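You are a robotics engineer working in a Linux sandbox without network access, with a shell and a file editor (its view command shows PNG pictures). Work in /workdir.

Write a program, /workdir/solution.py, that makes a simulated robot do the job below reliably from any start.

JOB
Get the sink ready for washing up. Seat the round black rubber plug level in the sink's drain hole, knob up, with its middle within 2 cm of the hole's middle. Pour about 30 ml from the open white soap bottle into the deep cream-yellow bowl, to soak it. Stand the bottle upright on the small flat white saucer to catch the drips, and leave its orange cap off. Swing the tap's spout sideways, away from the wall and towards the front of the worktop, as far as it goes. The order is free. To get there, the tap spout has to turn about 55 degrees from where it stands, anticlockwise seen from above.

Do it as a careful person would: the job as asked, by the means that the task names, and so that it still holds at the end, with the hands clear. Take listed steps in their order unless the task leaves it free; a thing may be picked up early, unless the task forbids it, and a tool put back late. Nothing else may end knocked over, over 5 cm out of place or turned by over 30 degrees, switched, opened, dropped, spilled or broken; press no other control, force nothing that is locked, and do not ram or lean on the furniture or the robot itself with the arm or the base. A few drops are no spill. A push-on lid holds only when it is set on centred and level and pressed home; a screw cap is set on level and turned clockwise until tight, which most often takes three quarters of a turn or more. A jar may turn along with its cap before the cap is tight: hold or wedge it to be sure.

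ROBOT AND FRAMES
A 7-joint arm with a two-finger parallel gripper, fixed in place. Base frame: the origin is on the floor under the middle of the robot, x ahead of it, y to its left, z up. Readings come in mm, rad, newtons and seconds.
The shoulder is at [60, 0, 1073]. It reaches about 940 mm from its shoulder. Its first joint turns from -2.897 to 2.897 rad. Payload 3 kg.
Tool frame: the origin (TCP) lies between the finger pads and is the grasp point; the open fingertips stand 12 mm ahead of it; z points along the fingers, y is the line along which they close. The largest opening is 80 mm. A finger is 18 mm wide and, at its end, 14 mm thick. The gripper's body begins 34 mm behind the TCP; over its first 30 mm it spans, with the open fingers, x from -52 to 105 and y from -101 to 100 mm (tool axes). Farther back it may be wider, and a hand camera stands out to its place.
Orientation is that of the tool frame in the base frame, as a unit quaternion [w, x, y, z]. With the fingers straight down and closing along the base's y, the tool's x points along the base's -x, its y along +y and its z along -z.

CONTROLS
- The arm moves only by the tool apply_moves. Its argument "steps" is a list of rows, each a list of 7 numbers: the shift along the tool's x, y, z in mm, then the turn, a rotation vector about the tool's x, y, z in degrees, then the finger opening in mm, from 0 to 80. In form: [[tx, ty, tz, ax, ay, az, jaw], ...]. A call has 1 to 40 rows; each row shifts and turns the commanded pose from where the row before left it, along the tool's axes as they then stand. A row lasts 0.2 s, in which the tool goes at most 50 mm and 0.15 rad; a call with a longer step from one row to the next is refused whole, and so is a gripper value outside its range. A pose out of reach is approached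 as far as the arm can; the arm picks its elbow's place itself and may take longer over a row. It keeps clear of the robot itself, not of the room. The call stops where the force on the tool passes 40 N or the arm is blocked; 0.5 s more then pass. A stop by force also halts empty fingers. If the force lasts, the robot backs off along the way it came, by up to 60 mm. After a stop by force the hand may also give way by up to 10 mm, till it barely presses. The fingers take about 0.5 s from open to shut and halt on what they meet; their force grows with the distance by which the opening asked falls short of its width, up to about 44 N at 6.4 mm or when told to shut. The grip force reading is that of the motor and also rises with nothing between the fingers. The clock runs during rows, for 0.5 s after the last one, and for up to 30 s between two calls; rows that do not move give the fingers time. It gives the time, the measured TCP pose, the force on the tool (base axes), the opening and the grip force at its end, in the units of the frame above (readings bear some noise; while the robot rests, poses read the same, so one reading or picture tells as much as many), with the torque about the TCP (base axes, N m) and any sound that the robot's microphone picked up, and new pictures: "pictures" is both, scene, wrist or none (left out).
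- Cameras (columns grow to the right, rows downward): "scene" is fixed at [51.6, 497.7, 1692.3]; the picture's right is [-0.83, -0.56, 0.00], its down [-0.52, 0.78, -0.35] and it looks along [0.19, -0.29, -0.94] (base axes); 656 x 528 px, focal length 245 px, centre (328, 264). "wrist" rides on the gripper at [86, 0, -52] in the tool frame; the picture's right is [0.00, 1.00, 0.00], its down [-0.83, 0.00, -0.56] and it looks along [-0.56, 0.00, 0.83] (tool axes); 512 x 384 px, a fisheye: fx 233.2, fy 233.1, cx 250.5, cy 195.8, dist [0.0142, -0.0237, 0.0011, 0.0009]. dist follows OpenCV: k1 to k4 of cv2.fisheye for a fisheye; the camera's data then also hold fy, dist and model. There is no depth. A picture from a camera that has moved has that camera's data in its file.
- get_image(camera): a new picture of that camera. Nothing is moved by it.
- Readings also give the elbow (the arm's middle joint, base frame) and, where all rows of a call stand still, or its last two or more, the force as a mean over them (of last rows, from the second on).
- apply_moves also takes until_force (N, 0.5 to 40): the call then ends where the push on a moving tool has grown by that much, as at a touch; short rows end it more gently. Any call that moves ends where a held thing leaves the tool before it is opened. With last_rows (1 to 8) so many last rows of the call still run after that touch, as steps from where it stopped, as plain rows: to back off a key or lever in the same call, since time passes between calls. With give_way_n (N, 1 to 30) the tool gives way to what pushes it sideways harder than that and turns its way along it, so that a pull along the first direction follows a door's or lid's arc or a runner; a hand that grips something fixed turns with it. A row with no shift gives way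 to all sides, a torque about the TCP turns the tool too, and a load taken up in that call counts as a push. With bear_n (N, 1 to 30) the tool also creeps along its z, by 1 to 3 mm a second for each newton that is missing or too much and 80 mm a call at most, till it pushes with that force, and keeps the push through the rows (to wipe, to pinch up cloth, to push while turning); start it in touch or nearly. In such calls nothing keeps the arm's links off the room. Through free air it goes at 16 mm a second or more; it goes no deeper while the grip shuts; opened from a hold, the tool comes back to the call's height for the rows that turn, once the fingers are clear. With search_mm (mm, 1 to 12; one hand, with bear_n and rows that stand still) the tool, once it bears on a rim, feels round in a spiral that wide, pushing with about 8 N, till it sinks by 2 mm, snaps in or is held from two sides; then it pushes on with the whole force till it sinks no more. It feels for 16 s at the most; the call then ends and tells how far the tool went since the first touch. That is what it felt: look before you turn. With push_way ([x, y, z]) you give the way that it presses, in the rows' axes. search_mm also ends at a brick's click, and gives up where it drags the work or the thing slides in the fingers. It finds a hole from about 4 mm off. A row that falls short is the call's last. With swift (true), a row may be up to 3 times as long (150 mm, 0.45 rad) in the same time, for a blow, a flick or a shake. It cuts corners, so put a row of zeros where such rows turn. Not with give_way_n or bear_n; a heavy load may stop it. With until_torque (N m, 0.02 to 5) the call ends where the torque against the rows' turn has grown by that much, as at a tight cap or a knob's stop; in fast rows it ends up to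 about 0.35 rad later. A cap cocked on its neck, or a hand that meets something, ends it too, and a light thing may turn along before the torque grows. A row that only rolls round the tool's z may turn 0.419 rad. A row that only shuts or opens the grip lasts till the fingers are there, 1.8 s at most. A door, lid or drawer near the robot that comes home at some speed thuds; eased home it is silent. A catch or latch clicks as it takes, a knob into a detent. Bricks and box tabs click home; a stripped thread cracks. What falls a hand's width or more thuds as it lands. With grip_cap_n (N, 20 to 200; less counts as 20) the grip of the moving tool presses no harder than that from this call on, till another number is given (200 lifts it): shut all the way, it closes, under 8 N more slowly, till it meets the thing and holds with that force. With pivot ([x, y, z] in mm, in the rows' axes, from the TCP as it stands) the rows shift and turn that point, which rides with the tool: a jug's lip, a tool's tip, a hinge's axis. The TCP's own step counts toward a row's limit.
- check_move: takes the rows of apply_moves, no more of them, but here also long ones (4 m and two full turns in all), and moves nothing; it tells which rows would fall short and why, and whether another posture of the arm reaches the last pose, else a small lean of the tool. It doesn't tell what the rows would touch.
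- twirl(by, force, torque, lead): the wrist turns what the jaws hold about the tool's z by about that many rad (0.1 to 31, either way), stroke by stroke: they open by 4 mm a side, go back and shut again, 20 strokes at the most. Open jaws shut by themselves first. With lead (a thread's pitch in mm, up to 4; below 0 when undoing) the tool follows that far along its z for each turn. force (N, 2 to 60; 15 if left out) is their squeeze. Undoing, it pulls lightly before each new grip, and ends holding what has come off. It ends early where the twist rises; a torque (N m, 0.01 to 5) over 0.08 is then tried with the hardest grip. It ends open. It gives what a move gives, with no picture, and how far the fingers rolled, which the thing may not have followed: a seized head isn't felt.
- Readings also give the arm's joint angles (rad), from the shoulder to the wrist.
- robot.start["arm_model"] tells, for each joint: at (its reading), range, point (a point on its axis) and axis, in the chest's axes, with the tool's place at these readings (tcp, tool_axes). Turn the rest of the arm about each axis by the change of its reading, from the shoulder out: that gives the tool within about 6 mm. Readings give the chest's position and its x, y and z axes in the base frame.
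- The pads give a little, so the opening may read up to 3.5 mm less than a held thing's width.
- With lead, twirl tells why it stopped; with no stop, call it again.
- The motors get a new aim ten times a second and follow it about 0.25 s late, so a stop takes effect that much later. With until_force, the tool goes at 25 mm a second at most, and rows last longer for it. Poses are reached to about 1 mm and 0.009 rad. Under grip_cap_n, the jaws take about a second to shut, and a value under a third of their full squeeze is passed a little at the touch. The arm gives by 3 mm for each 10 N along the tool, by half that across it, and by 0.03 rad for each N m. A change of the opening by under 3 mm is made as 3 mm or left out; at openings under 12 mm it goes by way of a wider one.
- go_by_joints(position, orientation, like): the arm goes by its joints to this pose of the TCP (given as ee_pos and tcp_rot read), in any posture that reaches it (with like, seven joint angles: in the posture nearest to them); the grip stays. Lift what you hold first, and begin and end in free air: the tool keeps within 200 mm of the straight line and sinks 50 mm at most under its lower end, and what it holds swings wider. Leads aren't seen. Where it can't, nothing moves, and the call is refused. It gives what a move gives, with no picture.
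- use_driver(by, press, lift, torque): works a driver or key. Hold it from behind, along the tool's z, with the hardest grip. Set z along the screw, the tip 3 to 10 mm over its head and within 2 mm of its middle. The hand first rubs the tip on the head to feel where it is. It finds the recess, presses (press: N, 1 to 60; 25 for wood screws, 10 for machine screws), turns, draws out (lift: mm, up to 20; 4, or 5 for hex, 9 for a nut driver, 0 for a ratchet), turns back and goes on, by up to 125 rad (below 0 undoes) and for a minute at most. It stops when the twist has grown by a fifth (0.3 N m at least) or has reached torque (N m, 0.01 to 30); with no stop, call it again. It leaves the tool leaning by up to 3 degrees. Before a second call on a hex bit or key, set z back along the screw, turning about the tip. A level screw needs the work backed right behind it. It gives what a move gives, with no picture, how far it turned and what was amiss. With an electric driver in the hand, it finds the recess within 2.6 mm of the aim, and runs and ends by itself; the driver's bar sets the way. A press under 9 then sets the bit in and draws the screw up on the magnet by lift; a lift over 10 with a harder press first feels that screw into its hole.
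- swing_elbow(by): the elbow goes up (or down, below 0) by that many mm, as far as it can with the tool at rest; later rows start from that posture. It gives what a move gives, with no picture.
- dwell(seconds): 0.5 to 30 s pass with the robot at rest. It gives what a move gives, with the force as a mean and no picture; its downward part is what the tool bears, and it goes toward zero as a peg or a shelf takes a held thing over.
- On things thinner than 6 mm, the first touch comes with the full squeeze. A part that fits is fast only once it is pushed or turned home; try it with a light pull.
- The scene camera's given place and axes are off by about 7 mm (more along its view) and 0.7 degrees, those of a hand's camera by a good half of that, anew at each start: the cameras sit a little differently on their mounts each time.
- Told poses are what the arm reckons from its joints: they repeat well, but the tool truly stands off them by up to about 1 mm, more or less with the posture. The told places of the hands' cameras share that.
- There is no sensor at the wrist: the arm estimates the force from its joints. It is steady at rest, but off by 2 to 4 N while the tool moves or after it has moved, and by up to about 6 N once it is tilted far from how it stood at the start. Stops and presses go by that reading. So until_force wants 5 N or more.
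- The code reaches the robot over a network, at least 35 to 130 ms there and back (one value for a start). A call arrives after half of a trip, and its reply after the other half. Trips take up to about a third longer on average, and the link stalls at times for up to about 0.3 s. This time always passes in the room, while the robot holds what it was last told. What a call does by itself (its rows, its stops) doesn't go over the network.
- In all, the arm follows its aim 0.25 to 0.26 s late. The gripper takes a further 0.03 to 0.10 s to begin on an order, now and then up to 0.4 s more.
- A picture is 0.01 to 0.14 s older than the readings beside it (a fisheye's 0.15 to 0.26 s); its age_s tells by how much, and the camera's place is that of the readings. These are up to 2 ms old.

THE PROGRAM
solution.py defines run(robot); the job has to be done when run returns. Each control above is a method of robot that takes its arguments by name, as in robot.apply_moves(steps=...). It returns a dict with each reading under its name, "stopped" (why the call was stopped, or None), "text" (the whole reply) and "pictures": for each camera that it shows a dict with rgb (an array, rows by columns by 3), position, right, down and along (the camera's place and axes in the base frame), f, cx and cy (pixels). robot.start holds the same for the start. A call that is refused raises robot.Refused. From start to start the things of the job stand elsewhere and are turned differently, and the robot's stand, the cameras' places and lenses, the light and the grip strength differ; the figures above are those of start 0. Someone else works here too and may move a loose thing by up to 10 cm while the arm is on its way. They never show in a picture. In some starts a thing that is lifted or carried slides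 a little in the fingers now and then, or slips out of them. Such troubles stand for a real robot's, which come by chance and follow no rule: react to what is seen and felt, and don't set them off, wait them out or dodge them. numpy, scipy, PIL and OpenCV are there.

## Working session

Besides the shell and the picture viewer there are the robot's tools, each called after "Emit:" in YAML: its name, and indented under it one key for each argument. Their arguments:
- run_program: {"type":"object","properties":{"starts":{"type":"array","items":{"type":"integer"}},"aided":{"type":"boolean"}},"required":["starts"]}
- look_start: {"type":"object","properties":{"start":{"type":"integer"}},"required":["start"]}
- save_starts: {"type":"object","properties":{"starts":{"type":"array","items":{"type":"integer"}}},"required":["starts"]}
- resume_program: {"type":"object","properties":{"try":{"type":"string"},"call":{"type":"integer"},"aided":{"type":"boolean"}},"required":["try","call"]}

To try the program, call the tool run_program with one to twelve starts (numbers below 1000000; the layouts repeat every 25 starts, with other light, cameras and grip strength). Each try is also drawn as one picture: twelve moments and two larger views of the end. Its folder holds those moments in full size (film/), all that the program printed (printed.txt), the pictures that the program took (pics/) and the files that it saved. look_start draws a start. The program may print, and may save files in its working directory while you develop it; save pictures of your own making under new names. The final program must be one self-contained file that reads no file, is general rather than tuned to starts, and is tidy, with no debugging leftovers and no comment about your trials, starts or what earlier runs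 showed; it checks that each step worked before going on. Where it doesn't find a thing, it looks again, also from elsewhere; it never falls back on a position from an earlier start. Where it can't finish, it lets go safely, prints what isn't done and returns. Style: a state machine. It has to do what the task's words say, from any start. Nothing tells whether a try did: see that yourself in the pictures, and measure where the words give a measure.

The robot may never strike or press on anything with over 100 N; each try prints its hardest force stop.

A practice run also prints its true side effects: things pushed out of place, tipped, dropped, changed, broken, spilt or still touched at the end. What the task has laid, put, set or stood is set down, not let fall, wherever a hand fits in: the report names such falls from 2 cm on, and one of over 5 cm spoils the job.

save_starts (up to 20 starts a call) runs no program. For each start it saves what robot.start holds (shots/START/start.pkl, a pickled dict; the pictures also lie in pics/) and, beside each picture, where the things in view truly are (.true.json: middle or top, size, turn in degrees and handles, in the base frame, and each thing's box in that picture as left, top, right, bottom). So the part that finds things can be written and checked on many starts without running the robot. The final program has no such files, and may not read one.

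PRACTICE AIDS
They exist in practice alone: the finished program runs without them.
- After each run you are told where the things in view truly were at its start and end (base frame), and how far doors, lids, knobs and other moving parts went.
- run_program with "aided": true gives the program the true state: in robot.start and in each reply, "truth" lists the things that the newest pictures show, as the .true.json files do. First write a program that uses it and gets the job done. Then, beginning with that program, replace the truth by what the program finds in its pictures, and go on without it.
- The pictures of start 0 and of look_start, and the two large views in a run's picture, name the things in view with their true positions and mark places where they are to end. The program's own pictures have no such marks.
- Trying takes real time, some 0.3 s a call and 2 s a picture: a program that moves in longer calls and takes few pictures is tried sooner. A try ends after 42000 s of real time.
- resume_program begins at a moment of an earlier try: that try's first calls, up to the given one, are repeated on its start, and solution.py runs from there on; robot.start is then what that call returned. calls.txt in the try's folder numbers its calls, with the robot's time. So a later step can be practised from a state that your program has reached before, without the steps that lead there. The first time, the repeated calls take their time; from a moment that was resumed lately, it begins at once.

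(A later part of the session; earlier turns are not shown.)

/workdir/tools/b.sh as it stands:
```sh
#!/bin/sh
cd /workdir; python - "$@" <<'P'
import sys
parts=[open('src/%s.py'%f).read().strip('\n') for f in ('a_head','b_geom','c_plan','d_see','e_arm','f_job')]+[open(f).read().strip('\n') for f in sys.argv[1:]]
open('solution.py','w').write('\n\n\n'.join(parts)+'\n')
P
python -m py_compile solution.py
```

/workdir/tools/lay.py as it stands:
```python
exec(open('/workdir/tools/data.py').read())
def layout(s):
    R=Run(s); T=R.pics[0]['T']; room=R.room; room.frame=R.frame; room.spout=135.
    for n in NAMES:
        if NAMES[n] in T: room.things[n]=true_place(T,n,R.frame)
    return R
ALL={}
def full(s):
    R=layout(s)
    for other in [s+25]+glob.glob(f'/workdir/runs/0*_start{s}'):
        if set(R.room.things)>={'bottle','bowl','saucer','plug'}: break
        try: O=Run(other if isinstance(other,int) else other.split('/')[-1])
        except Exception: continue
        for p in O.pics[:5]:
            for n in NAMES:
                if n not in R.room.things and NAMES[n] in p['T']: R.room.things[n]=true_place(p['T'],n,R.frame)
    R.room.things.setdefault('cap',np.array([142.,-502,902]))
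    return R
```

```bash
cd /workdir && cat src/d_see.py src/e_arm.py
```

```text
# ---------------------------------------------------------------------------------------------- pictures

class View:
    """One picture. Its layers are logarithms, so that a step in them doesn't depend on the exposure."""

    def __init__(self, picture, room, tool, balls):
        self.room, self.lens, self.tool = room, picture, tool
        self.name = 'wrist' if picture.get('model') == 'fisheye' else 'scene'
        axes = np.transpose([picture['right'], picture['down'], picture['along']])
        self.told = pose(Rotation.from_matrix(axes).as_matrix(), picture['position'])
        colour = np.log(cv2.GaussianBlur(picture['rgb'].astype(np.float32), (0, 0), 0.7) + 12)
        self.layers = {'light': colour.mean(2), 'warm': colour[..., 0] - colour[..., 2], 'red': colour[..., 0]}
        self.clear = self.unblocked(*balls)
        self.rises = {}

    @property
    def camera(self):
        return inv(self.room.frame) @ self.told @ self.room.mounts[self.name]

    def unblocked(self, centres, radii):
        """The part of the picture that lies within the lens's circle and that the balls don't hide."""
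        rows, columns = self.layers['light'].shape
        u, v = np.meshgrid(np.arange(1.5, columns, 4) - self.lens['cx'], np.arange(1.5, rows, 4) - self.lens['cy'])
        out = np.hypot(u, v) / self.lens['f'] + 1e-9
        angle = out if self.name == 'wrist' else np.arctan(out)
        rays = vectors(u, v, out * self.lens['f'] / np.tan(angle))
        centres = transform(inv(self.camera), centres)
        edge = np.sqrt(np.maximum((centres ** 2).sum(1) - radii ** 2, 1))
        clear = (rays / norm(rays, axis=-1, keepdims=True) @ centres.T < edge).all(-1) & (angle < 1.07)
        return cv2.resize(clear.astype(np.float32), (columns, rows))

    def project(self, points, camera=None):
        x, y, z = np.moveaxis(transform(inv(self.camera if camera is None else camera), points), -1, 0)
        if self.name == 'wrist':
            out = np.hypot(x, y) + 1e-9
            angle = np.minimum(np.arctan2(out, z), 1.5)
            scale = angle * np.polyval([*self.lens['dist'][::-1], 1], angle ** 2) / out
        else:
            scale = 1 / np.maximum(z, 1e-3)
        return np.stack([self.lens['cx'] + self.lens['f'] * scale * x,
                         self.lens['cy'] + self.lens.get('fy', self.lens['f']) * scale * y], -1)

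    def hide(self, points):
        """Leaves out what lies behind a convex thing."""
        cover = np.zeros_like(self.clear)
        cv2.fillConvexPoly(cover, cv2.convexHull(self.project(points).reshape(-1, 2).astype(np.int32)), 1)
        self.clear = self.clear * (1 - cv2.dilate(cover, np.ones((7, 7))))

    def sees(self, pixels):
        return sample(self.clear, pixels) > 0.9

    def rise(self, layer, blur):
        """The direction in which a layer rises, of length 1 at a clear edge and 0 where it is even."""
        if (layer, blur) not in self.rises:
            slope = np.dstack(np.gradient(cv2.GaussianBlur(self.layers[layer], (0, 0), blur))[::-1])
            self.rises[layer, blur] = slope / np.hypot(norm(slope, axis=2, keepdims=True), 0.027 / np.sqrt(blur))
        return self.rises[layer, blur]

    def agreement(self, edges, blur=0.8):
        """For edges (layer, points): how much of them has the layer rising to its right, and how much is in view."""
        total, seen = [], []
        for layer, points in edges:
            pixels = self.project(points)
            seen.append(self.sees(pixels))
            total.append((sample(self.rise(layer, blur), pixels) * right_of(pixels)).sum(-1) * seen[-1])
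        return np.concatenate(total, -1).mean(-1), np.concatenate(seen, -1).mean(-1)

    def snap(self, layer, pixels, reach):
        """The steepest rise within reach of each pixel of an edge: its place, direction and weight."""
        across, offsets = right_of(pixels), np.arange(-reach - 1, reach + 1.1, 0.25)
        line = pixels[:, None] + offsets[:, None] * across[:, None]
        levels = sample(self.layers[layer], line)
        slope = np.maximum(levels[:, 8:] - levels[:, :-8], 0) * np.exp(-(offsets[4:-4] / reach) ** 2 / 2)
        peak = slope.max(1)
        near = np.abs(offsets[4:-4] - offsets[4:-4][slope.argmax(1), None]) < 2
        shares = np.maximum(slope - 0.6 * peak[:, None], 0) * near + 1e-9
        offset = shares @ offsets[4:-4] / shares.sum(1)
        return pixels + offset[:, None] * across, across, self.sees(line).all(1) * peak / (peak + 0.06)


def sample(image, pixels):
    flat = np.clip(pixels, -9, 9999).reshape(-1, 2).astype(np.float32)
    block = np.pad(flat, ((0, -len(flat) % 1024), (0, 0))).reshape(-1, 1024, 2)
    values = cv2.remap(image, block, None, cv2.INTER_LINEAR)
    return values.reshape((-1,) + image.shape[2:])[:len(flat)].reshape(pixels.shape[:-1] + image.shape[2:])


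def right_of(pixels):
    """Unit vectors to the right of a curve in a picture."""
    along = np.gradient(pixels, axis=-2)
    return along[..., ::-1] * (-1, 1) / (norm(along, axis=-1, keepdims=True) + 1e-9)


def fit_edges(curves, spreads, reaches):
    """The parameters, near 0 within their spreads, that lay curves (view, layer, pixels) on edges in their pictures."""
    best = np.zeros(len(spreads))
    for reach in reaches:
        targets, across, weights = map(np.concatenate, zip(*[view.snap(layer, pixels, reach)
                                                             for view, layer, pixels in curves(best)]))

        def misses(values):
            off = ((np.concatenate([pixels for _, _, pixels in curves(values)]) - targets) * across).sum(1)
            softened = np.sign(off) * np.sqrt(np.log1p((off * 4 / reach) ** 2)) * reach / 4
            return np.r_[weights * softened, values / spreads]

        best = least_squares(misses, best, x_scale=spreads, max_nfev=12).x
    return best


def nudge(values):
    """A small change of pose, from three shifts and three turns in degrees."""
    return pose(rotation_by(np.radians(values[3:])), values[:3])


# ---------------------------------------------------------------------------------------------- finding the sink

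def sink_guess(views):
    """The sink's frame, in the views' present one, where a steel plate in a wooden worktop fits best; and how well."""
    cell, half = 12.0, 160
    x, y = np.meshgrid(*[np.arange(-half, half + 1) * cell] * 2)
    wood = np.zeros(x.shape, np.float32)
    for view in views:
        pixels = view.project(vectors(x, y, WORKTOP))
        near = norm(vectors(x, y, WORKTOP) - place_of(view.camera), axis=-1) < 2.6 * (view.camera[2, 3] - WORKTOP)
        warm, light = (sample(view.layers[layer], pixels) for layer in ('warm', 'light'))
        wood += np.tanh(np.minimum(6 * (warm - 0.65), 4 * (light - 4.0))) * view.sees(pixels) * near
    wood, best = np.clip(wood, -1, 1), (-np.inf, None)
    x, y = x[60:-60, 60:-60], y[60:-60, 60:-60]
    for heading in np.arange(-180, 180, 2.0):
        out, along, _ = np.moveaxis(transform(turn(Z, -heading), vectors(x, y, 0)), -1, 0)
        plate = np.maximum(np.abs(out - np.mean(PLATE_X)) - np.ptp(PLATE_X) / 2,
                           np.abs(along - np.mean(PLATE_Y)) - np.ptp(PLATE_Y) / 2)
        pattern = np.where((plate > 0) & (out > FRONT) & (out < WALL), 1.0, -0.35) * (np.abs(plate - 30) < 130)
        fit = cv2.matchTemplate(wood, (pattern / np.abs(pattern).sum()).astype(np.float32), cv2.TM_CCORR)
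        places = vectors(*np.meshgrid(*[np.arange(-60, 61) * cell] * 2), 0)
        fit[transform(turn(Z, -heading), places)[..., 0] < -FRONT] = -1
        if fit.max() > best[0]:
            best = fit.max(), upright(places.reshape(-1, 3)[fit.argmax()], heading)
    return best[1], best[0]


def plate_edges():
    corners = vectors(np.take(PLATE_X, [0, 1, 1, 0, 0]), np.take(PLATE_Y, [0, 0, 1, 1, 0]), PLATE - 0.5)
    return [('warm', a + np.linspace(0.06, 0.94, int(norm(b - a) / 12))[:, None] * (b - a))
            for a, b in zip(corners, corners[1:])]


def settle_sink(room, views, reaches):
    """Corrects the sink's frame and the cameras' mounts by the edges of the plate, and tells how well they fit."""
    edges, frame = plate_edges(), room.frame

    def adopt(values):
        room.frame = frame @ upright((*values[:2], 0), values[2])
        room.mounts = {'wrist': nudge(values[3:9]), 'scene': nudge(values[9:])}

    def curves(values):
        adopt(values)
        return [(view, layer, view.project(points)) for view in views for layer, points in edges]

    adopt(fit_edges(curves, np.r_[30, 30, 3, [4] * 3, [0.4] * 3, [6] * 3, [0.6] * 3], reaches))
    total, seen = np.sum([view.agreement(edges) for view in views], 0)
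    return total / (seen + 0.05)


def sight_balls(jaw):
    """Balls in the tool's frame that cover what the hand hides from its own camera."""
    palm = [(2, y, -53, 22) for y in np.linspace(-85, 85, 18)]
    fingers = [(0, side * (jaw / 2 + out), z, r) for side in (-1, 1)
               for out, z, r in ((6, 4, 13), (8, -8, 14), (16, -20, 15), (20, -32, 17), (8, -34, 14))]
    return np.array(palm + fingers, float)


# ---------------------------------------------------------------------------------------------- finding things

# Arcs (layer, radius, height, from, to, points), in degrees anticlockwise from the side that faces the camera.
# The layer rises outwards across an anticlockwise arc and inwards across a clockwise one.
ARCS = {'bottle': [('warm', 16.1, 171.5, -75, 75, 10), ('warm', 18.7, 170.2, 85, -85, 12),
                   ('light', 14.3, 187.5, -170, 170, 12)],
        'bowl': [('warm', 66.3, 57.3, -175, 175, 36)],
        'saucer': [('warm', 63.0, 20.0, -175, 175, 36)],
        'plug': [('light', 31.5, 1.8, -84, 84, 14), ('light', 31.2, 5.2, 96, 264, 14)],
        'seated plug': [('light', 31.2, 5.2, 80, 280, 20), ('light', 9.6, 26.5, 175, -175, 14)],
        'cap': [('warm', 18.2, 0.5, 80, -80, 8), ('warm', 18.5, 13.0, 260, 100, 8)],
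        'drain': [('light', 22.6, 0.0, -175, 175, 24), ('light', 19.0, 0.0, 175, -175, 24),
                  ('light', 41.6, 0.5, -175, 175, 24)],
        'held bottle': [('light', 14.3, 188.0, -175, 175, 30), ('light', 16.0, 188.0, 175, -175, 30),
                        ('warm', 18.7, 170.2, 45, -45, 10)],
        'held plug': [('light', 31.5, 1.8, -80, 80, 30)]}
BOTTLE_FLANKS = [((30.3, 12.0), (30.3, 105.0)), ((30.3, 122.0), (19.2, 158.0))]

# Where each thing is sought, as corners and a height.
COUNTER = ((FRONT, -1050), (320, -170))
GROUNDS = {'bowl': [(*COUNTER, PLATE)], 'saucer': [(*COUNTER, WORKTOP)], 'bottle': [(*COUNTER, PLATE)],
           'cap': [((-180, -570), (210, -200), PLATE)],
           'plug': [(COUNTER[0], (270, -170), PLATE), ((-130, -140), (140, 140), BASIN_FLOOR)]}


def edges_of(name, poses, view):
    """The edges (layer, points) that a thing shows in a view, for each of its poses."""
    x, y, z = np.moveaxis(transform(inv(poses), place_of(view.camera)[None]), -1, 0)

    def points(radius, height, degrees):
        angle = np.arctan2(y, x) + np.radians(degrees)
        return transform(poses, vectors(radius * np.cos(angle), radius * np.sin(angle), height))

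    edges = [(layer, points(radius, height, np.linspace(*span))) for layer, radius, height, *span in ARCS[name]]
    for low, high in BOTTLE_FLANKS if name == 'bottle' else []:
        (radius, height), slope = np.linspace(low, high, 6).T, (high[0] - low[0]) / (high[1] - low[1])
        aside = np.degrees(np.arccos(np.clip((radius + slope * (z - height)) / (np.hypot(x, y) + 1e-6), -1, 1)))
        edges += [('light', points(radius, height, -aside)), ('light', points(radius, height, aside)[..., ::-1, :])]
    return edges


def likeness(name, poses, views, blur=0.8):
    """How well the views show a thing at each pose, from about 0 to 1."""
    total, seen = np.sum([view.agreement(edges_of(name, poses, view), blur) for view in views], 0)
    return total / (seen + 0.2 * np.sqrt(len(views)))


def search(name, views, low, high, step, attitude=np.eye(4)):
    """The place between two corners where the views show a thing best, and how well they do."""
    places = vectors(*combinations(*[np.arange(a, b + 0.1, step) for a, b in zip(low, high)]))
    scores = np.concatenate([likeness(name, upright(part) @ attitude, views)
                             for part in np.array_split(places, len(places) // 4000 + 1)])
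    best = places[scores.argmax()]
    seen = refine(name, views, lambda values: upright(best + (*values, 0)) @ attitude, [4, 4])
    return place_of(seen @ inv(attitude)), likeness(name, seen, views)


def search_near(name, views, place, reach, step=2.0):
    return search(name, views, place - (reach, reach, 0), place + (reach, reach, 0), step)


def seek(name, views, attitude=np.eye(4)):
    """The best place for a thing on all its grounds, and how well the views show it there."""
    return max((search(name, views, (*low, height), (*high, height), 3.0, attitude)
                for low, high, height in GROUNDS[name]), key=lambda found: found[1])


def upset_attitude(heading):
    """How the disc of an upset plug lies: aslant with the knob at a heading or, with none, flat on the knob."""
    slant = np.eye(4) if heading is None else turn(Z, heading) @ turn(Y, -45)
    return shift(z=UPSET_HEIGHT) @ slant @ shift(z=-3.5)


def refine(name, views, pose_at, spreads, reaches=(4, 2)):
    """The pose, of those that pose_at gives for small parameters, that lays a thing's edges on the pictures."""
    def curves(values):
        return [(view, layer, view.project(points))
                for view in views for layer, points in edges_of(name, pose_at(values), view)]

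    return pose_at(fit_edges(curves, np.array(spreads, float), reaches))


def circle(radius, height=0.0, count=48):
    angle = np.linspace(0, 2 * np.pi, count, endpoint=False)
    return vectors(radius * np.cos(angle), radius * np.sin(angle), height)


def held_grip(name, view, grip, spans):
    """How a thing sits in the fingers, and how well that is seen.

    It is sought around a grip, within spans of its shifts ahead, aside and up and of its turn between the pads.
    """
    tool = inv(view.room.frame) @ view.tool

    def pose_at(values):
        ahead, aside, up, pivot = values
        return tool @ turn(Y, pivot) @ inv(grip) @ shift(ahead, aside, up)

    grid = np.array(combinations(*[np.arange(low, high + 0.1, 0.75) for low, high in spans]))
    best = grid[:, (likeness('held ' + name, pose_at(grid), [view], 2.5) - 0.002 * norm(grid, axis=0)).argmax()]
    spreads = [2 if high > low else 0.2 for low, high in spans]
    seen = refine('held ' + name, [view], lambda values: pose_at(best + values), spreads, (5, 3))
    return inv(seen) @ tool, likeness('held ' + name, seen, [view], 1.5)


def plug_in_drain(views):
    """The pose of the plug at the drain, where it may have tipped, and how well the views show a dark disc there."""
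    def pose_at(values):
        x, y, *tip = values
        return pose(rotation_by(np.radians(vectors(*tip, 0))), vectors(x, y, PLUG_SEAT))

    grid = np.array(combinations(*[np.arange(-18, 18.1, 2)] * 2, *[np.arange(-24, 24.1, 8)] * 2))
    best = grid[:, likeness('seated plug', pose_at(grid), views, 1.5).argmax()]
    seen = refine('seated plug', views, lambda values: pose_at(best + values), [2, 2, 5, 5])
    return seen, likeness('seated plug', seen, views) * (darkness(seen, views) > 0.5)


def sits_level(plug, degrees):
    return norm(place_of(plug)[:2]) < 10 and plug[2, 2] > np.cos(np.radians(degrees))


def darkness(plug, views):
    """How much darker the disc of a plug at a pose is than what lies around it."""
    darker = []
    for view in views:
        pixels = view.project(transform(plug, np.array([circle(25, 5), circle(52, -10)])))
        disc, around = sample(view.layers['light'], pixels)
        darker += list((around - disc)[view.sees(pixels).all(0)])
    return np.median(darker or [0])


def spout_heading(views):
    """The heading at which the views show both edges of the spout best, and how well they do."""
    headings, total, seen = np.arange(SPOUT_BACK - 10, SPOUT_FRONT + 10, 0.5), 0, 0
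    for view in views:
        view.hide(TAP + np.vstack([circle(12, 940), circle(12, 1080)]))
        for a, b, radius in SPOUT:
            axis = transform(upright(TAP, headings), np.linspace(a, b, 17)[4:-1])
            aside = np.cross(np.gradient(axis, axis=1), axis - place_of(view.camera))
            aside *= radius / norm(aside, axis=-1, keepdims=True)
            pixels = view.project(np.array([axis - aside, axis + aside]))
            edges = np.abs((sample(view.rise('light', 0.8), pixels) * right_of(pixels)).sum(-1))
            in_view = view.sees(pixels).all(0)
            total, seen = total + (edges.min(0) * in_view).mean(-1), seen + in_view.mean(-1)
    scores = total / (seen + 0.4)
    return headings[scores.argmax()], scores.max()


# ---------------------------------------------------------------------------------------------- watching the soap

def neck_warmth(view, bottle, side):
    """How warm in colour the low side of the tilted bottle's neck is; it drops as the blue soap runs in."""
    angle, height = combinations(np.radians(side + np.arange(-24, 25, 6)), np.arange(166, 185, 2))
    wall = transform(bottle, vectors(MOUTH_RADIUS * np.cos(angle), MOUTH_RADIUS * np.sin(angle), height))
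    return np.percentile(sample(view.layers['warm'], view.project(wall)), 15)


def soap_in_bowl(view, bowl):
    """The soap in the bowl in ml, from the radius of the strongest ring that is darker and bluer inside."""
    radii = np.arange(12, 58, 0.5)
    pixels = view.project(bowl + 14 * Z + radii[:, None, None] * circle(1, count=72))
    red, warm, seen = sample(view.layers['red'], pixels), sample(view.layers['warm'], pixels), view.sees(pixels)
    radii, seen = radii[2:-2], seen[4:] & seen[:-4]
    steps = np.clip(np.minimum(red[4:] - red[:-4], 2 * (warm[4:] - warm[:-4])), 0, 1)
    steps = (steps * seen).sum(1) / (seen.sum(1) + 6)
    if steps.max() < 0.14:
        return 0.0
    shares = np.maximum(steps - 0.6 * steps.max(), 0) * (np.abs(radii - radii[steps.argmax()]) < 3)
    return max(2.6 * (np.average(radii, weights=shares) - 29.6), 1.0)
# ---------------------------------------------------------------------------------------------- the arm

class Arm:
    """Drives the robot in the sink's frame and keeps its last reading."""

    def __init__(self, robot, room):
        self.robot, self.room, self.reading = robot, room, robot.start
        self.planner = Planner(robot.start, room)
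        self.jaw = 80.0

    @property
    def tool(self):
        return inv(self.room.frame) @ tool_in(self.reading)

    @property
    def joints(self):
        return np.array(self.reading['joint angles'])

    @property
    def width(self):
        return self.reading['grip_width']

    def run(self, path, **options):
        """Takes the tool through the poses of a path, one a row, and tells why it stopped, if it did."""
        steps = inv(np.concatenate([[self.tool], path[:-1]])) @ path
        rows = np.column_stack([place_of(steps), np.degrees(rotvec_of(steps)), np.full(len(path), self.jaw)])
        options = {option: value for option, value in options.items() if value}
        for first in range(0, len(rows), 40):
            self.reading = self.robot.apply_moves(steps=rows[first:first + 40].tolist(), **options)
            if self.reading['stopped']:
                return self.reading['stopped']
        return None

    def go(self, keys, step=40, angle=7, grip=np.eye(4), **options):
        """Takes the tool, or with a grip the thing that it holds, through key poses; slowly close to things."""
        path = stack([self.tool, *interpolate(stack([self.tool @ inv(grip), *keys]), step, angle, grip)])
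        close = self.room.hand_gap(path, self.width) < 12
        path = np.concatenate([interpolate(path[k:k + 2], 8, 2.5) if close[k:k + 2].any() else path[k + 1:k + 2]
                               for k in range(len(path) - 1)])
        stopped = self.run(path, **options)
        miss = inv(path[-1]) @ self.tool
        if stopped or norm(place_of(miss)) > 8 or norm(rotvec_of(miss)) > 0.06:
            raise Setback(stopped or 'the arm fell short')

    def feel(self, keys, force, step=2):
        """Creeps through key poses until the push has grown by force, and tells whether it has."""
        return bool(self.run(interpolate(stack([self.tool, *keys]), step, 7), until_force=force))

    def rest(self, seconds):
        self.reading = self.robot.dwell(seconds=seconds)

    def grip(self, jaw):
        if jaw != self.jaw:
            self.jaw = float(jaw)
            self.run(stack([self.tool] * 2))

    def look(self, camera='wrist', after=0.5):
        self.rest(after)
        return self.view(self.robot.get_image(camera=camera)['pictures'][camera])

    def view(self, picture):
        """The view that a picture gives with the arm where it is now."""
        if picture.get('model') == 'fisheye':
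            balls = sight_balls(self.width)
            centres, radii = transform(self.tool, balls[:, :3]), balls[:, 3]
        else:
            centres, radii = self.planner.balls(self.joints[None], self.width)
            centres, radii = centres[0], radii + 12
        return View(picture, self.room, tool_in(self.reading), (centres, radii))

    def travel(self, posture):
        """Takes the empty hand into the open, across by the joints, and in again to a posture."""
        self.withdraw()
        way, outside_posture = self.planner.way_out(posture, self.jaw)
        for least_spread in (0.0, 0.15, 0.3, 0.3):
            try:
                for q in self.planner.detour(self.joints, outside_posture, self.jaw, least_spread):
                    self.swing(q)
            except self.robot.Refused:
                continue
            if way.any():
                self.go(retreat(self.planner.tool(posture[None])[0], *way)[1::-1], 25)
            return
        raise Setback('no free way for the arm')

    def swing(self, q):
        goal = self.room.frame @ self.planner.tool(q[None])[0]
        orientation = np.roll(Rotation.from_matrix(goal[:3, :3]).as_quat(), 1)
        self.reading = self.robot.go_by_joints(position=place_of(goal).tolist(), orientation=orientation.tolist(),
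                                               like=q.tolist())
        if self.reading['stopped']:
            raise Setback(self.reading['stopped'])

    def reach(self, goals):
        """Takes the empty hand to the handiest of some poses, best first, and tells whether one was in reach."""
        q, which = self.planner.postures(goals, 25)
        if not len(q):
            return False
        cost = risk(self.planner.gaps(q, self.jaw), 16) + self.planner.effort(q - self.joints) + 0.2 * which
        if not np.isfinite(cost).any():
            return False
        self.travel(q[cost.argmin()])
        return True

    def withdraw(self, warily=False):
        """Takes the hand out into the open, if it isn't there; warily if it may be round something."""
        way = self.planner.way_out(self.joints, self.jaw, warily)[0]
        if way.any():
            self.go(retreat(self.tool, *way)[1:], 25, until_force=15 if warily else None)


def tool_in(reading):
    """The tool's pose in the base frame."""
    return pose(Rotation.from_quat(np.roll(reading['tcp_rot'], -1)).as_matrix(), reading['ee_pos'])
```

```bash
cd /workdir && cat exp/dev.py exp/x_resume.py tools/dry.py tools/sum.py
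```

```text
# ======== development wrapper
import pickle, traceback, time as _time
NAMES={'bottle':'dish soap bottle','bowl':'yellow cereal bowl','saucer':'saucer','plug':'sink plug','cap':'lid'}
np.set_printoptions(precision=1,suppress=True,linewidth=220)
LOG=open('log.txt','w',buffering=1); _print=print
def log(*a): _print(*a,file=LOG)
def print(*a): log('PRINT',*a); _print(*[str(x)[:110] for x in a])
class Spy:
    def __init__(s,robot):
        s.robot=robot; s.start=robot.start; s.Refused=robot.Refused; s.T={}; s.pics=[]; s.tag='start'; s.job=None; s.n=0; s.calls=0; s.true=None; s.note(robot.start,'start')
    def K(s): return s.job.room.frame if s.job else np.eye(4)
    def note(s,r,what):
        for x in r.get('truth') or []: s.T[x['name']]=x
        if s.true is None and 'kitchen sink bowl' in s.T:
            k=s.T['kitchen sink bowl']; s.true=upright([*k['top'][:2],0],k['yaw']+180)
        if 'ee_pos' in r: s.last=r
        r0=s.last; t=inv(s.K())@tool_in(r0)
        if what[:5] not in('dwell',) or r.get('stopped'): log(s.calls,s.tag,what,'t',r0['time'],'p',place_of(t),'z',(t[:3,2]*100).round().astype(int),'F',s.K()[:3,:3].T@r0['force'],'w',r0['grip_width'],r0['gripper_force'],('q %s'%np.degrees(r0['joint angles']).round().astype(int)) if what[:5]=='go_by' else '','pic%d'%s.n if r.get('pictures') else '','STOP '+r['stopped'] if r.get('stopped') else '')
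        for c,p in (r.get('pictures') or {}).items():
            d={k:v for k,v in p.items() if k!='rgb'}; d.update(cam=c,n=s.n,tag=s.tag,tool=tool_in(r0),q=r0['joint angles'],width=r0['grip_width'],time=r0['time'],T=dict(s.T),seen=[x['name'] for x in r.get('truth') or []])
            if s.job: d.update(grip=s.job.grip,name=s.job.name,things={k:v.copy() for k,v in s.job.things.items()})
            s.pics.append(d)
        if r.get('pictures'): s.n+=1
    def __getattr__(s,name):
        def call(**kw):
            try: r=getattr(s.robot,name)(**kw)
            except s.Refused as e: log('REFUSED',name,e); raise
            s.calls+=1; s.note(r,name[:5]+str(len(kw.get('steps',[])))); return r
        return call
    def place(s,name):
        if NAMES.get(name) not in s.T: return None
        x=s.T[NAMES[name]]; return transform(inv(s.K()),np.array([[*x['centre'][:2],x['foot_top_z'][0]]]))[0]
SPY=None
def wrap_state(name):
    f=getattr(Job,name)
    def g(self):
        SPY.tag=name; log('STATE',name,self.goal,*([{k:v.round().astype(int).tolist() for k,v in self.things.items()},self.room.spout] if name=='plan_grasp' else [])); t=_time.process_time()
        try: return f(self)
        finally:
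            log('CPU',name,round(_time.process_time()-t,1))
            if name=='plan_grasp' and self.plan: log('PLAN',[k for k,v in globals().items() if v is self.plan.hold][0],self.plan.heading,round(self.plan.cost,1),self.plan.grip[:3,2],'roll',self.plan.grip[1,1].round())
            if name in('survey','find_sink') and SPY.true is not None: e=inv(SPY.true)@self.room.frame; log('FRAME err',place_of(e),round(heading_of(e),2),place_of(self.room.mounts['wrist']))
    g.__name__=name; setattr(Job,name,g)
for _n in 'find_sink survey choose plan_grasp close_in grasp move_clear pour stand_bottle follow_saucer seat_plug swing_spout recover'.split(): wrap_state(_n)
def wrap_fn(name,fmt):
    f=globals()[name]
    def g(*a,**k):
        r=f(*a,**k); log('  ',name,*fmt(r,*a)); return r
    globals()[name]=g
wrap_fn('search',lambda r,name,views,*a:(name,len(views),r[0],'%.2f'%r[1],'true',SPY.place(name.split()[-1])))
wrap_fn('held_grip',lambda r,name,view,grip,spans:(name,place_of(grip@inv(r[0])),'piv %.1f'%np.degrees(rotvec_of(grip@inv(r[0]))[1]),'%.2f'%r[1]))
wrap_fn('plug_in_drain',lambda r,v:(place_of(r[0]),'tilt %.1f/%.2f'%(np.degrees(np.arccos(min(1,r[0][2,2]))),r[1]),'true',SPY.place('plug'),SPY.T.get('sink plug',{}).get('tilt')))
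wrap_fn('spout_heading',lambda r,v:(r[0],'%.2f'%r[1]))
wrap_fn('soap_in_bowl',lambda r,v,b:('%.1f'%r,b))
wrap_fn('neck_warmth',lambda r,v,b,s:('%.2f'%r,'tilt %.1f'%np.degrees(np.arccos(b[2,2]))))
wrap_fn('settle_sink',lambda r,*a:('%.2f'%r,))
wrap_fn('sink_guess',lambda r,*a:('%.2f'%r[1],))
_lower=Job.lower
def lower(self,over):
    h=_lower(self,over); log('TOUCH',self.name,round(h,1),'true',SPY.place(self.name)); after_lower(self); return h
Job.lower=lower
def after_lower(job): pass
def before(job): pass
def after(job): pass
def run(robot):
    global SPY
    SPY=Spy(robot); job=None
    try:
        job=SPY.job=Job(SPY); before(job); job.run(); after(job)
    except Exception: log(traceback.format_exc()); _print(traceback.format_exc()[-400:])
    pickle.dump(dict(pics=SPY.pics,frame=job.room.frame,mounts=job.room.mounts,start={k:v for k,v in robot.start.items() if k!='pictures'}),open('meta.pkl','wb'))
AM={'at': [0.51644, -0.35622, 0.06597, 1.83748, 0.02321, 1.65998, 0.58015], 'range': [[-2.86234, 2.86234], [-1.72788, 1.72788], [-2.86234, 2.86234], [0.10472, 3.03687], [-2.86234, 2.86234], [-0.57596, 3.12414], [-3.64774, 2.07694]], 'point': [[60.0, 0.0, 0.0], [60.0, 0.0, 0.0], [-35.8, -54.4, 296.2], [28.6, -11.6, 324.9], [341.3, 195.7, 441.1], [341.3, 195.7, 441.1], [414.8, 244.0, 334.0]], 'axis': [[0.0, 0.0, 1.0], [-0.4938, 0.8696, 0.0], [-0.3032, -0.1722, 0.9372], [-0.5465, 0.8371, -0.023], [0.8329, 0.5462, 0.0887], [-0.5484, 0.8362, 0.0001], [-0.0004, -0.0001, -1.0]], 'slides': [False, False, False, False, False, False, False], 'tcp': [414.8, 244.0, 234.0], 'tool_axes': [[-1.0, -0.0003, 0.0004], [-0.0003, 1.0, -0.0001], [-0.0004, -0.0001, -1.0]]}
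_spy_init=Spy.__init__
def spy_init(s,robot):
    start=dict(robot.start); log('keys',list(start),list(start.get('pictures') or {}))
    start.setdefault('arm_model',AM)
    start['pictures']={c:robot.get_image(camera=c)['pictures'][c] for c in ('scene','wrist')}
    class R:
        Refused=robot.Refused
        def __getattr__(self,n): return start if n=='start' else getattr(robot,n)
    _spy_init(s,R())
Spy.__init__=spy_init
def before(job): job.poured=True
"""dry run of the state machine with a kinematic robot and true places: python tools/dry.py starts... [jitter=N] [upset]"""
exec(open('/workdir/tools/lay.py').read()); exec(compile(open('/workdir/src/f_job.py').read(),'f_job','exec'))
class Fake:
    class Refused(Exception): pass
    def __init__(s,R):
        s.start=R.start; s.P=R.planner; s.frame=R.frame; s.q=np.array(R.start['joint angles']); s.w=80; s.t=0; s.least={}; s.tag=''
    def read(s,stopped=None):
        T=s.frame@s.P.tool(s.q[None])[0]
        return {'ee_pos':place_of(T),'tcp_rot':np.roll(Rotation.from_matrix(T[:3,:3]).as_quat(),1),'joint angles':s.q,'grip_width':s.w,'stopped':stopped}
    def note(s,qs,kind):
        j=s.job; g=j.planner.gaps(np.array(qs),s.w,'spout' if s.tag=='swing_spout' else j.name if s.tag!='survey' else None)[:,:-7].min()
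        if j.sink_known and 'bottle' in j.things and g<s.least.get(kind,(99,))[0]: s.least[kind]=(round(g),s.tag)
    def apply_moves(s,steps,until_force=None):
        T=s.P.tool(s.q[None])[0]; qs=[]; stop=None; j=s.job
        for r in steps:
            T=T@pose(rotation_by(np.radians(r[3:6])),r[:3]); s.q=s.P.solve(T[None],s.q[None],6)[0][0]; qs.append(s.q); s.t+=.2
            assert norm(r[:3])<=50 and np.radians(norm(r[3:6]))<=.15,r
            s.w=r[6] if r[6] else 22 if s.tag=='swing_spout' else j.plan.hold.width
            if until_force==7 and j.grip is not None:
                f=place_of(T@inv(j.grip)); g=763 if f[1]>-150 else 908 if f[1]<-600 else 902
                if f[2]<g+(25 if j.plan.hold is BY_RIM else 0): stop='touch'; break
            if until_force==12 and s.tag=='swing_spout' and np.degrees(np.arctan2(T[1,3]-TAP[1],T[0,3]-TAP[0]))%360>191: stop='touch'; break
        s.t+=.7; s.note(qs,'rows'); return s.read(stop)
    def go_by_joints(s,position,orientation,like):
        s.note(np.linspace(s.q,like,30),'joints'); s.q=np.array(like); s.t+=2; s.far=min(getattr(s,'far',0),s.P.tool(s.q[None])[0][0,3]); return s.read()
    def dwell(s,seconds): s.t+=seconds; return s.read()
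class V0:
    def hide(s,p): pass
def dry(seed,jit=0,upset=False):
    R=full(seed%25); true=dict(R.room.things); rng=np.random.default_rng(seed)
    if jit:
        n=['bottle','plug','bowl','saucer'][seed//25%4]
        for _ in range(200):
            a=rng.uniform(0,6.3); p=true[n]+rng.uniform(40,100)*vectors(np.cos(a),np.sin(a),0)
            if R.room.distance(p+10*Z,n,np.inf)>OUTLINES[n][0][0]+3 and p[0]>FRONT+OUTLINES[n][0][0] and p[1]<-205: true[n]=p; break
    if upset=='basin': true['plug']=vectors(*rng.uniform(-90,90,2),749)
    robot=Fake(R); job=robot.job=Job(robot); job.room.frame=R.frame; job.sink_known=True; log=[]; state={'u':2 if upset else 0}
    job.find_sink=lambda:job.survey; job.arm.look=lambda *a,**k:V0(); job.refind=lambda *a:True; job.check_grip=lambda:V0(); job.saucer_gone=lambda:False; job.look_past=lambda *a,**k:V0()
    def find(name,views):
        if name=='spout': job.room.spout=job.room.spout or 135.
        else: job.things.setdefault(name,true[name])
        if name=='plug': job.upset=state['u']>0; job.knob_heading=None if state['u']==2 else state.get('h')
        return True
    job.find=find
    for n in 'survey plan_grasp close_in grasp move_clear pour stand_bottle seat_plug swing_spout recover'.split():
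        def w(f=getattr(job,n),n=n):
            robot.tag=n; r=f()
            if n=='move_clear' and job.plan.hold is BY_RIM: state['u']-=1; state['h']=np.degrees(np.arctan2(*(job.arm.tool@inv(job.plan.grip)@inv(TURN_OVER))[1::-1,0]))
            if n=='plan_grasp': log.append('%s %.0f'%([k for k,v in globals().items() if v is job.plan.hold][0][3:],job.plan.cost))
            return r
        w.__name__=n; setattr(job,n,w)
    t=time.process_time(); job.run(); _p(seed,*log,'|',robot.least,'far %d t %d cpu %d'%(robot.far,robot.t,time.process_time()-t),'|',*OUT[:4]); OUT.clear()
OUT=[]; _p=print
def print(*a): OUT.append(' '.join(map(str,a))[:60])
held_grip=lambda n,v,g,s:(g,1); plug_in_drain=lambda v:(upright((0,0,763.)),1); search=lambda *a:(np.zeros(3),1)
Pouring.prime=lambda s:s.tip(50) or s.tip(90) or True; Pouring.dose=lambda s:True
A=sys.argv[1:]
for s in A:
    if s.isdigit(): dry(int(s),'jitter' in A,'basin' if 'basin' in A else 'upset' in A)
import sys,glob,re
for f in sorted(glob.glob(f'/workdir/runs/{sys.argv[1]}_start*/log.txt'),key=lambda f:int(re.search(r'start(\d+)',f)[1])):
    L=open(f).read().split('\n'); g=lambda rx:[m for l in L for m in [re.search(rx,l)] if m]
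    print(re.search(r'start(\d+)',f)[1],*[m[1]+m[2] for m in g(r'^PLAN BY_(\w+) \S+ (\d+)')],'| pool',*[m[1] for m in g(r'soap_in_bowl (\d+)')][-4:],'| touch',*[m[1] for m in g(r'TOUCH \w+ (\d+)')],'| spout',*[m[1] for m in g(r'spout_heading (\S+ \S+)')],'| tilt',*[m[1] for m in g(r'plug_in_drain .* tilt (\S+)')],'| piv',max([abs(float(m[1])) for m in g(r'piv (\S+)')]or[0]),'|',*[m[1][:60] for m in g(r'^(?:PRINT|REFUSED) (?!Poured|All done)(.*)')])
```

```bash
cd /workdir && export OMP_NUM_THREADS=1 OPENBLAS_NUM_THREADS=1 && cat tools/lay.py | head -30; tools/b.sh exp/dev.py && (python tools/dry.py 8 9 10 19 & python tools/dry.py 1 9 12 basin; wait)
```

```text
exec(open('/workdir/tools/data.py').read())
def layout(s):
    R=Run(s); T=R.pics[0]['T']; room=R.room; room.frame=R.frame; room.spout=135.
    for n in NAMES:
        if NAMES[n] in T: room.things[n]=true_place(T,n,R.frame)
    return R
ALL={}
def full(s):
    R=layout(s)
    for other in [s+25]+glob.glob(f'/workdir/runs/0*_start{s}'):
        if set(R.room.things)>={'bottle','bowl','saucer','plug'}: break
        try: O=Run(other if isinstance(other,int) else other.split('/')[-1])
        except Exception: continue
        for p in O.pics[:5]:
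            for n in NAMES:
                if n not in R.room.things and NAMES[n] in p['T']: R.room.things[n]=true_place(p['T'],n,R.frame)
    R.room.things.setdefault('cap',np.array([142.,-502,902]))
    return R
8 BODY 14 KNOB_ASLANT 26 KNOB 10 | {'joints': (49, 'swing_spout'), 'rows': (11, 'move_clear')} far -170 t 167 cpu 17 | All done.
9 BODY 14 KNOB 14 | {'joints': (56, 'survey'), 'rows': (19, 'seat_plug')} far -265 t 141 cpu 16 | All done.
10 BODY 14 KNOB 12 | {'joints': (56, 'survey'), 'rows': (15, 'seat_plug')} far -200 t 152 cpu 15 | All done.
19 BODY 14 KNOB 10 | {'joints': (53, 'swing_spout'), 'rows': (16, 'seat_plug')} far -170 t 143 cpu 16 | All done.
1 BODY 14 RIM 21 RIM 13 KNOB 12 | {'joints': (50, 'close_in'), 'rows': (7, 'move_clear')} far -320 t 228 cpu 27 | All done.
9 BODY 14 RIM 10 RIM 20 KNOB 7 | {'joints': (51, 'swing_spout'), 'rows': (11, 'move_clear')} far -265 t 261 cpu 31 | plan_grasp: no grasp of the plug is in reach All done.
12 BODY 14 RIM 11 RIM 23 KNOB 7 | {'joints': (42, 'swing_spout'), 'rows': (11, 'move_clear')} far -197 t 242 cpu 25 | plan_grasp: no grasp of the plug is in reach All done.
```

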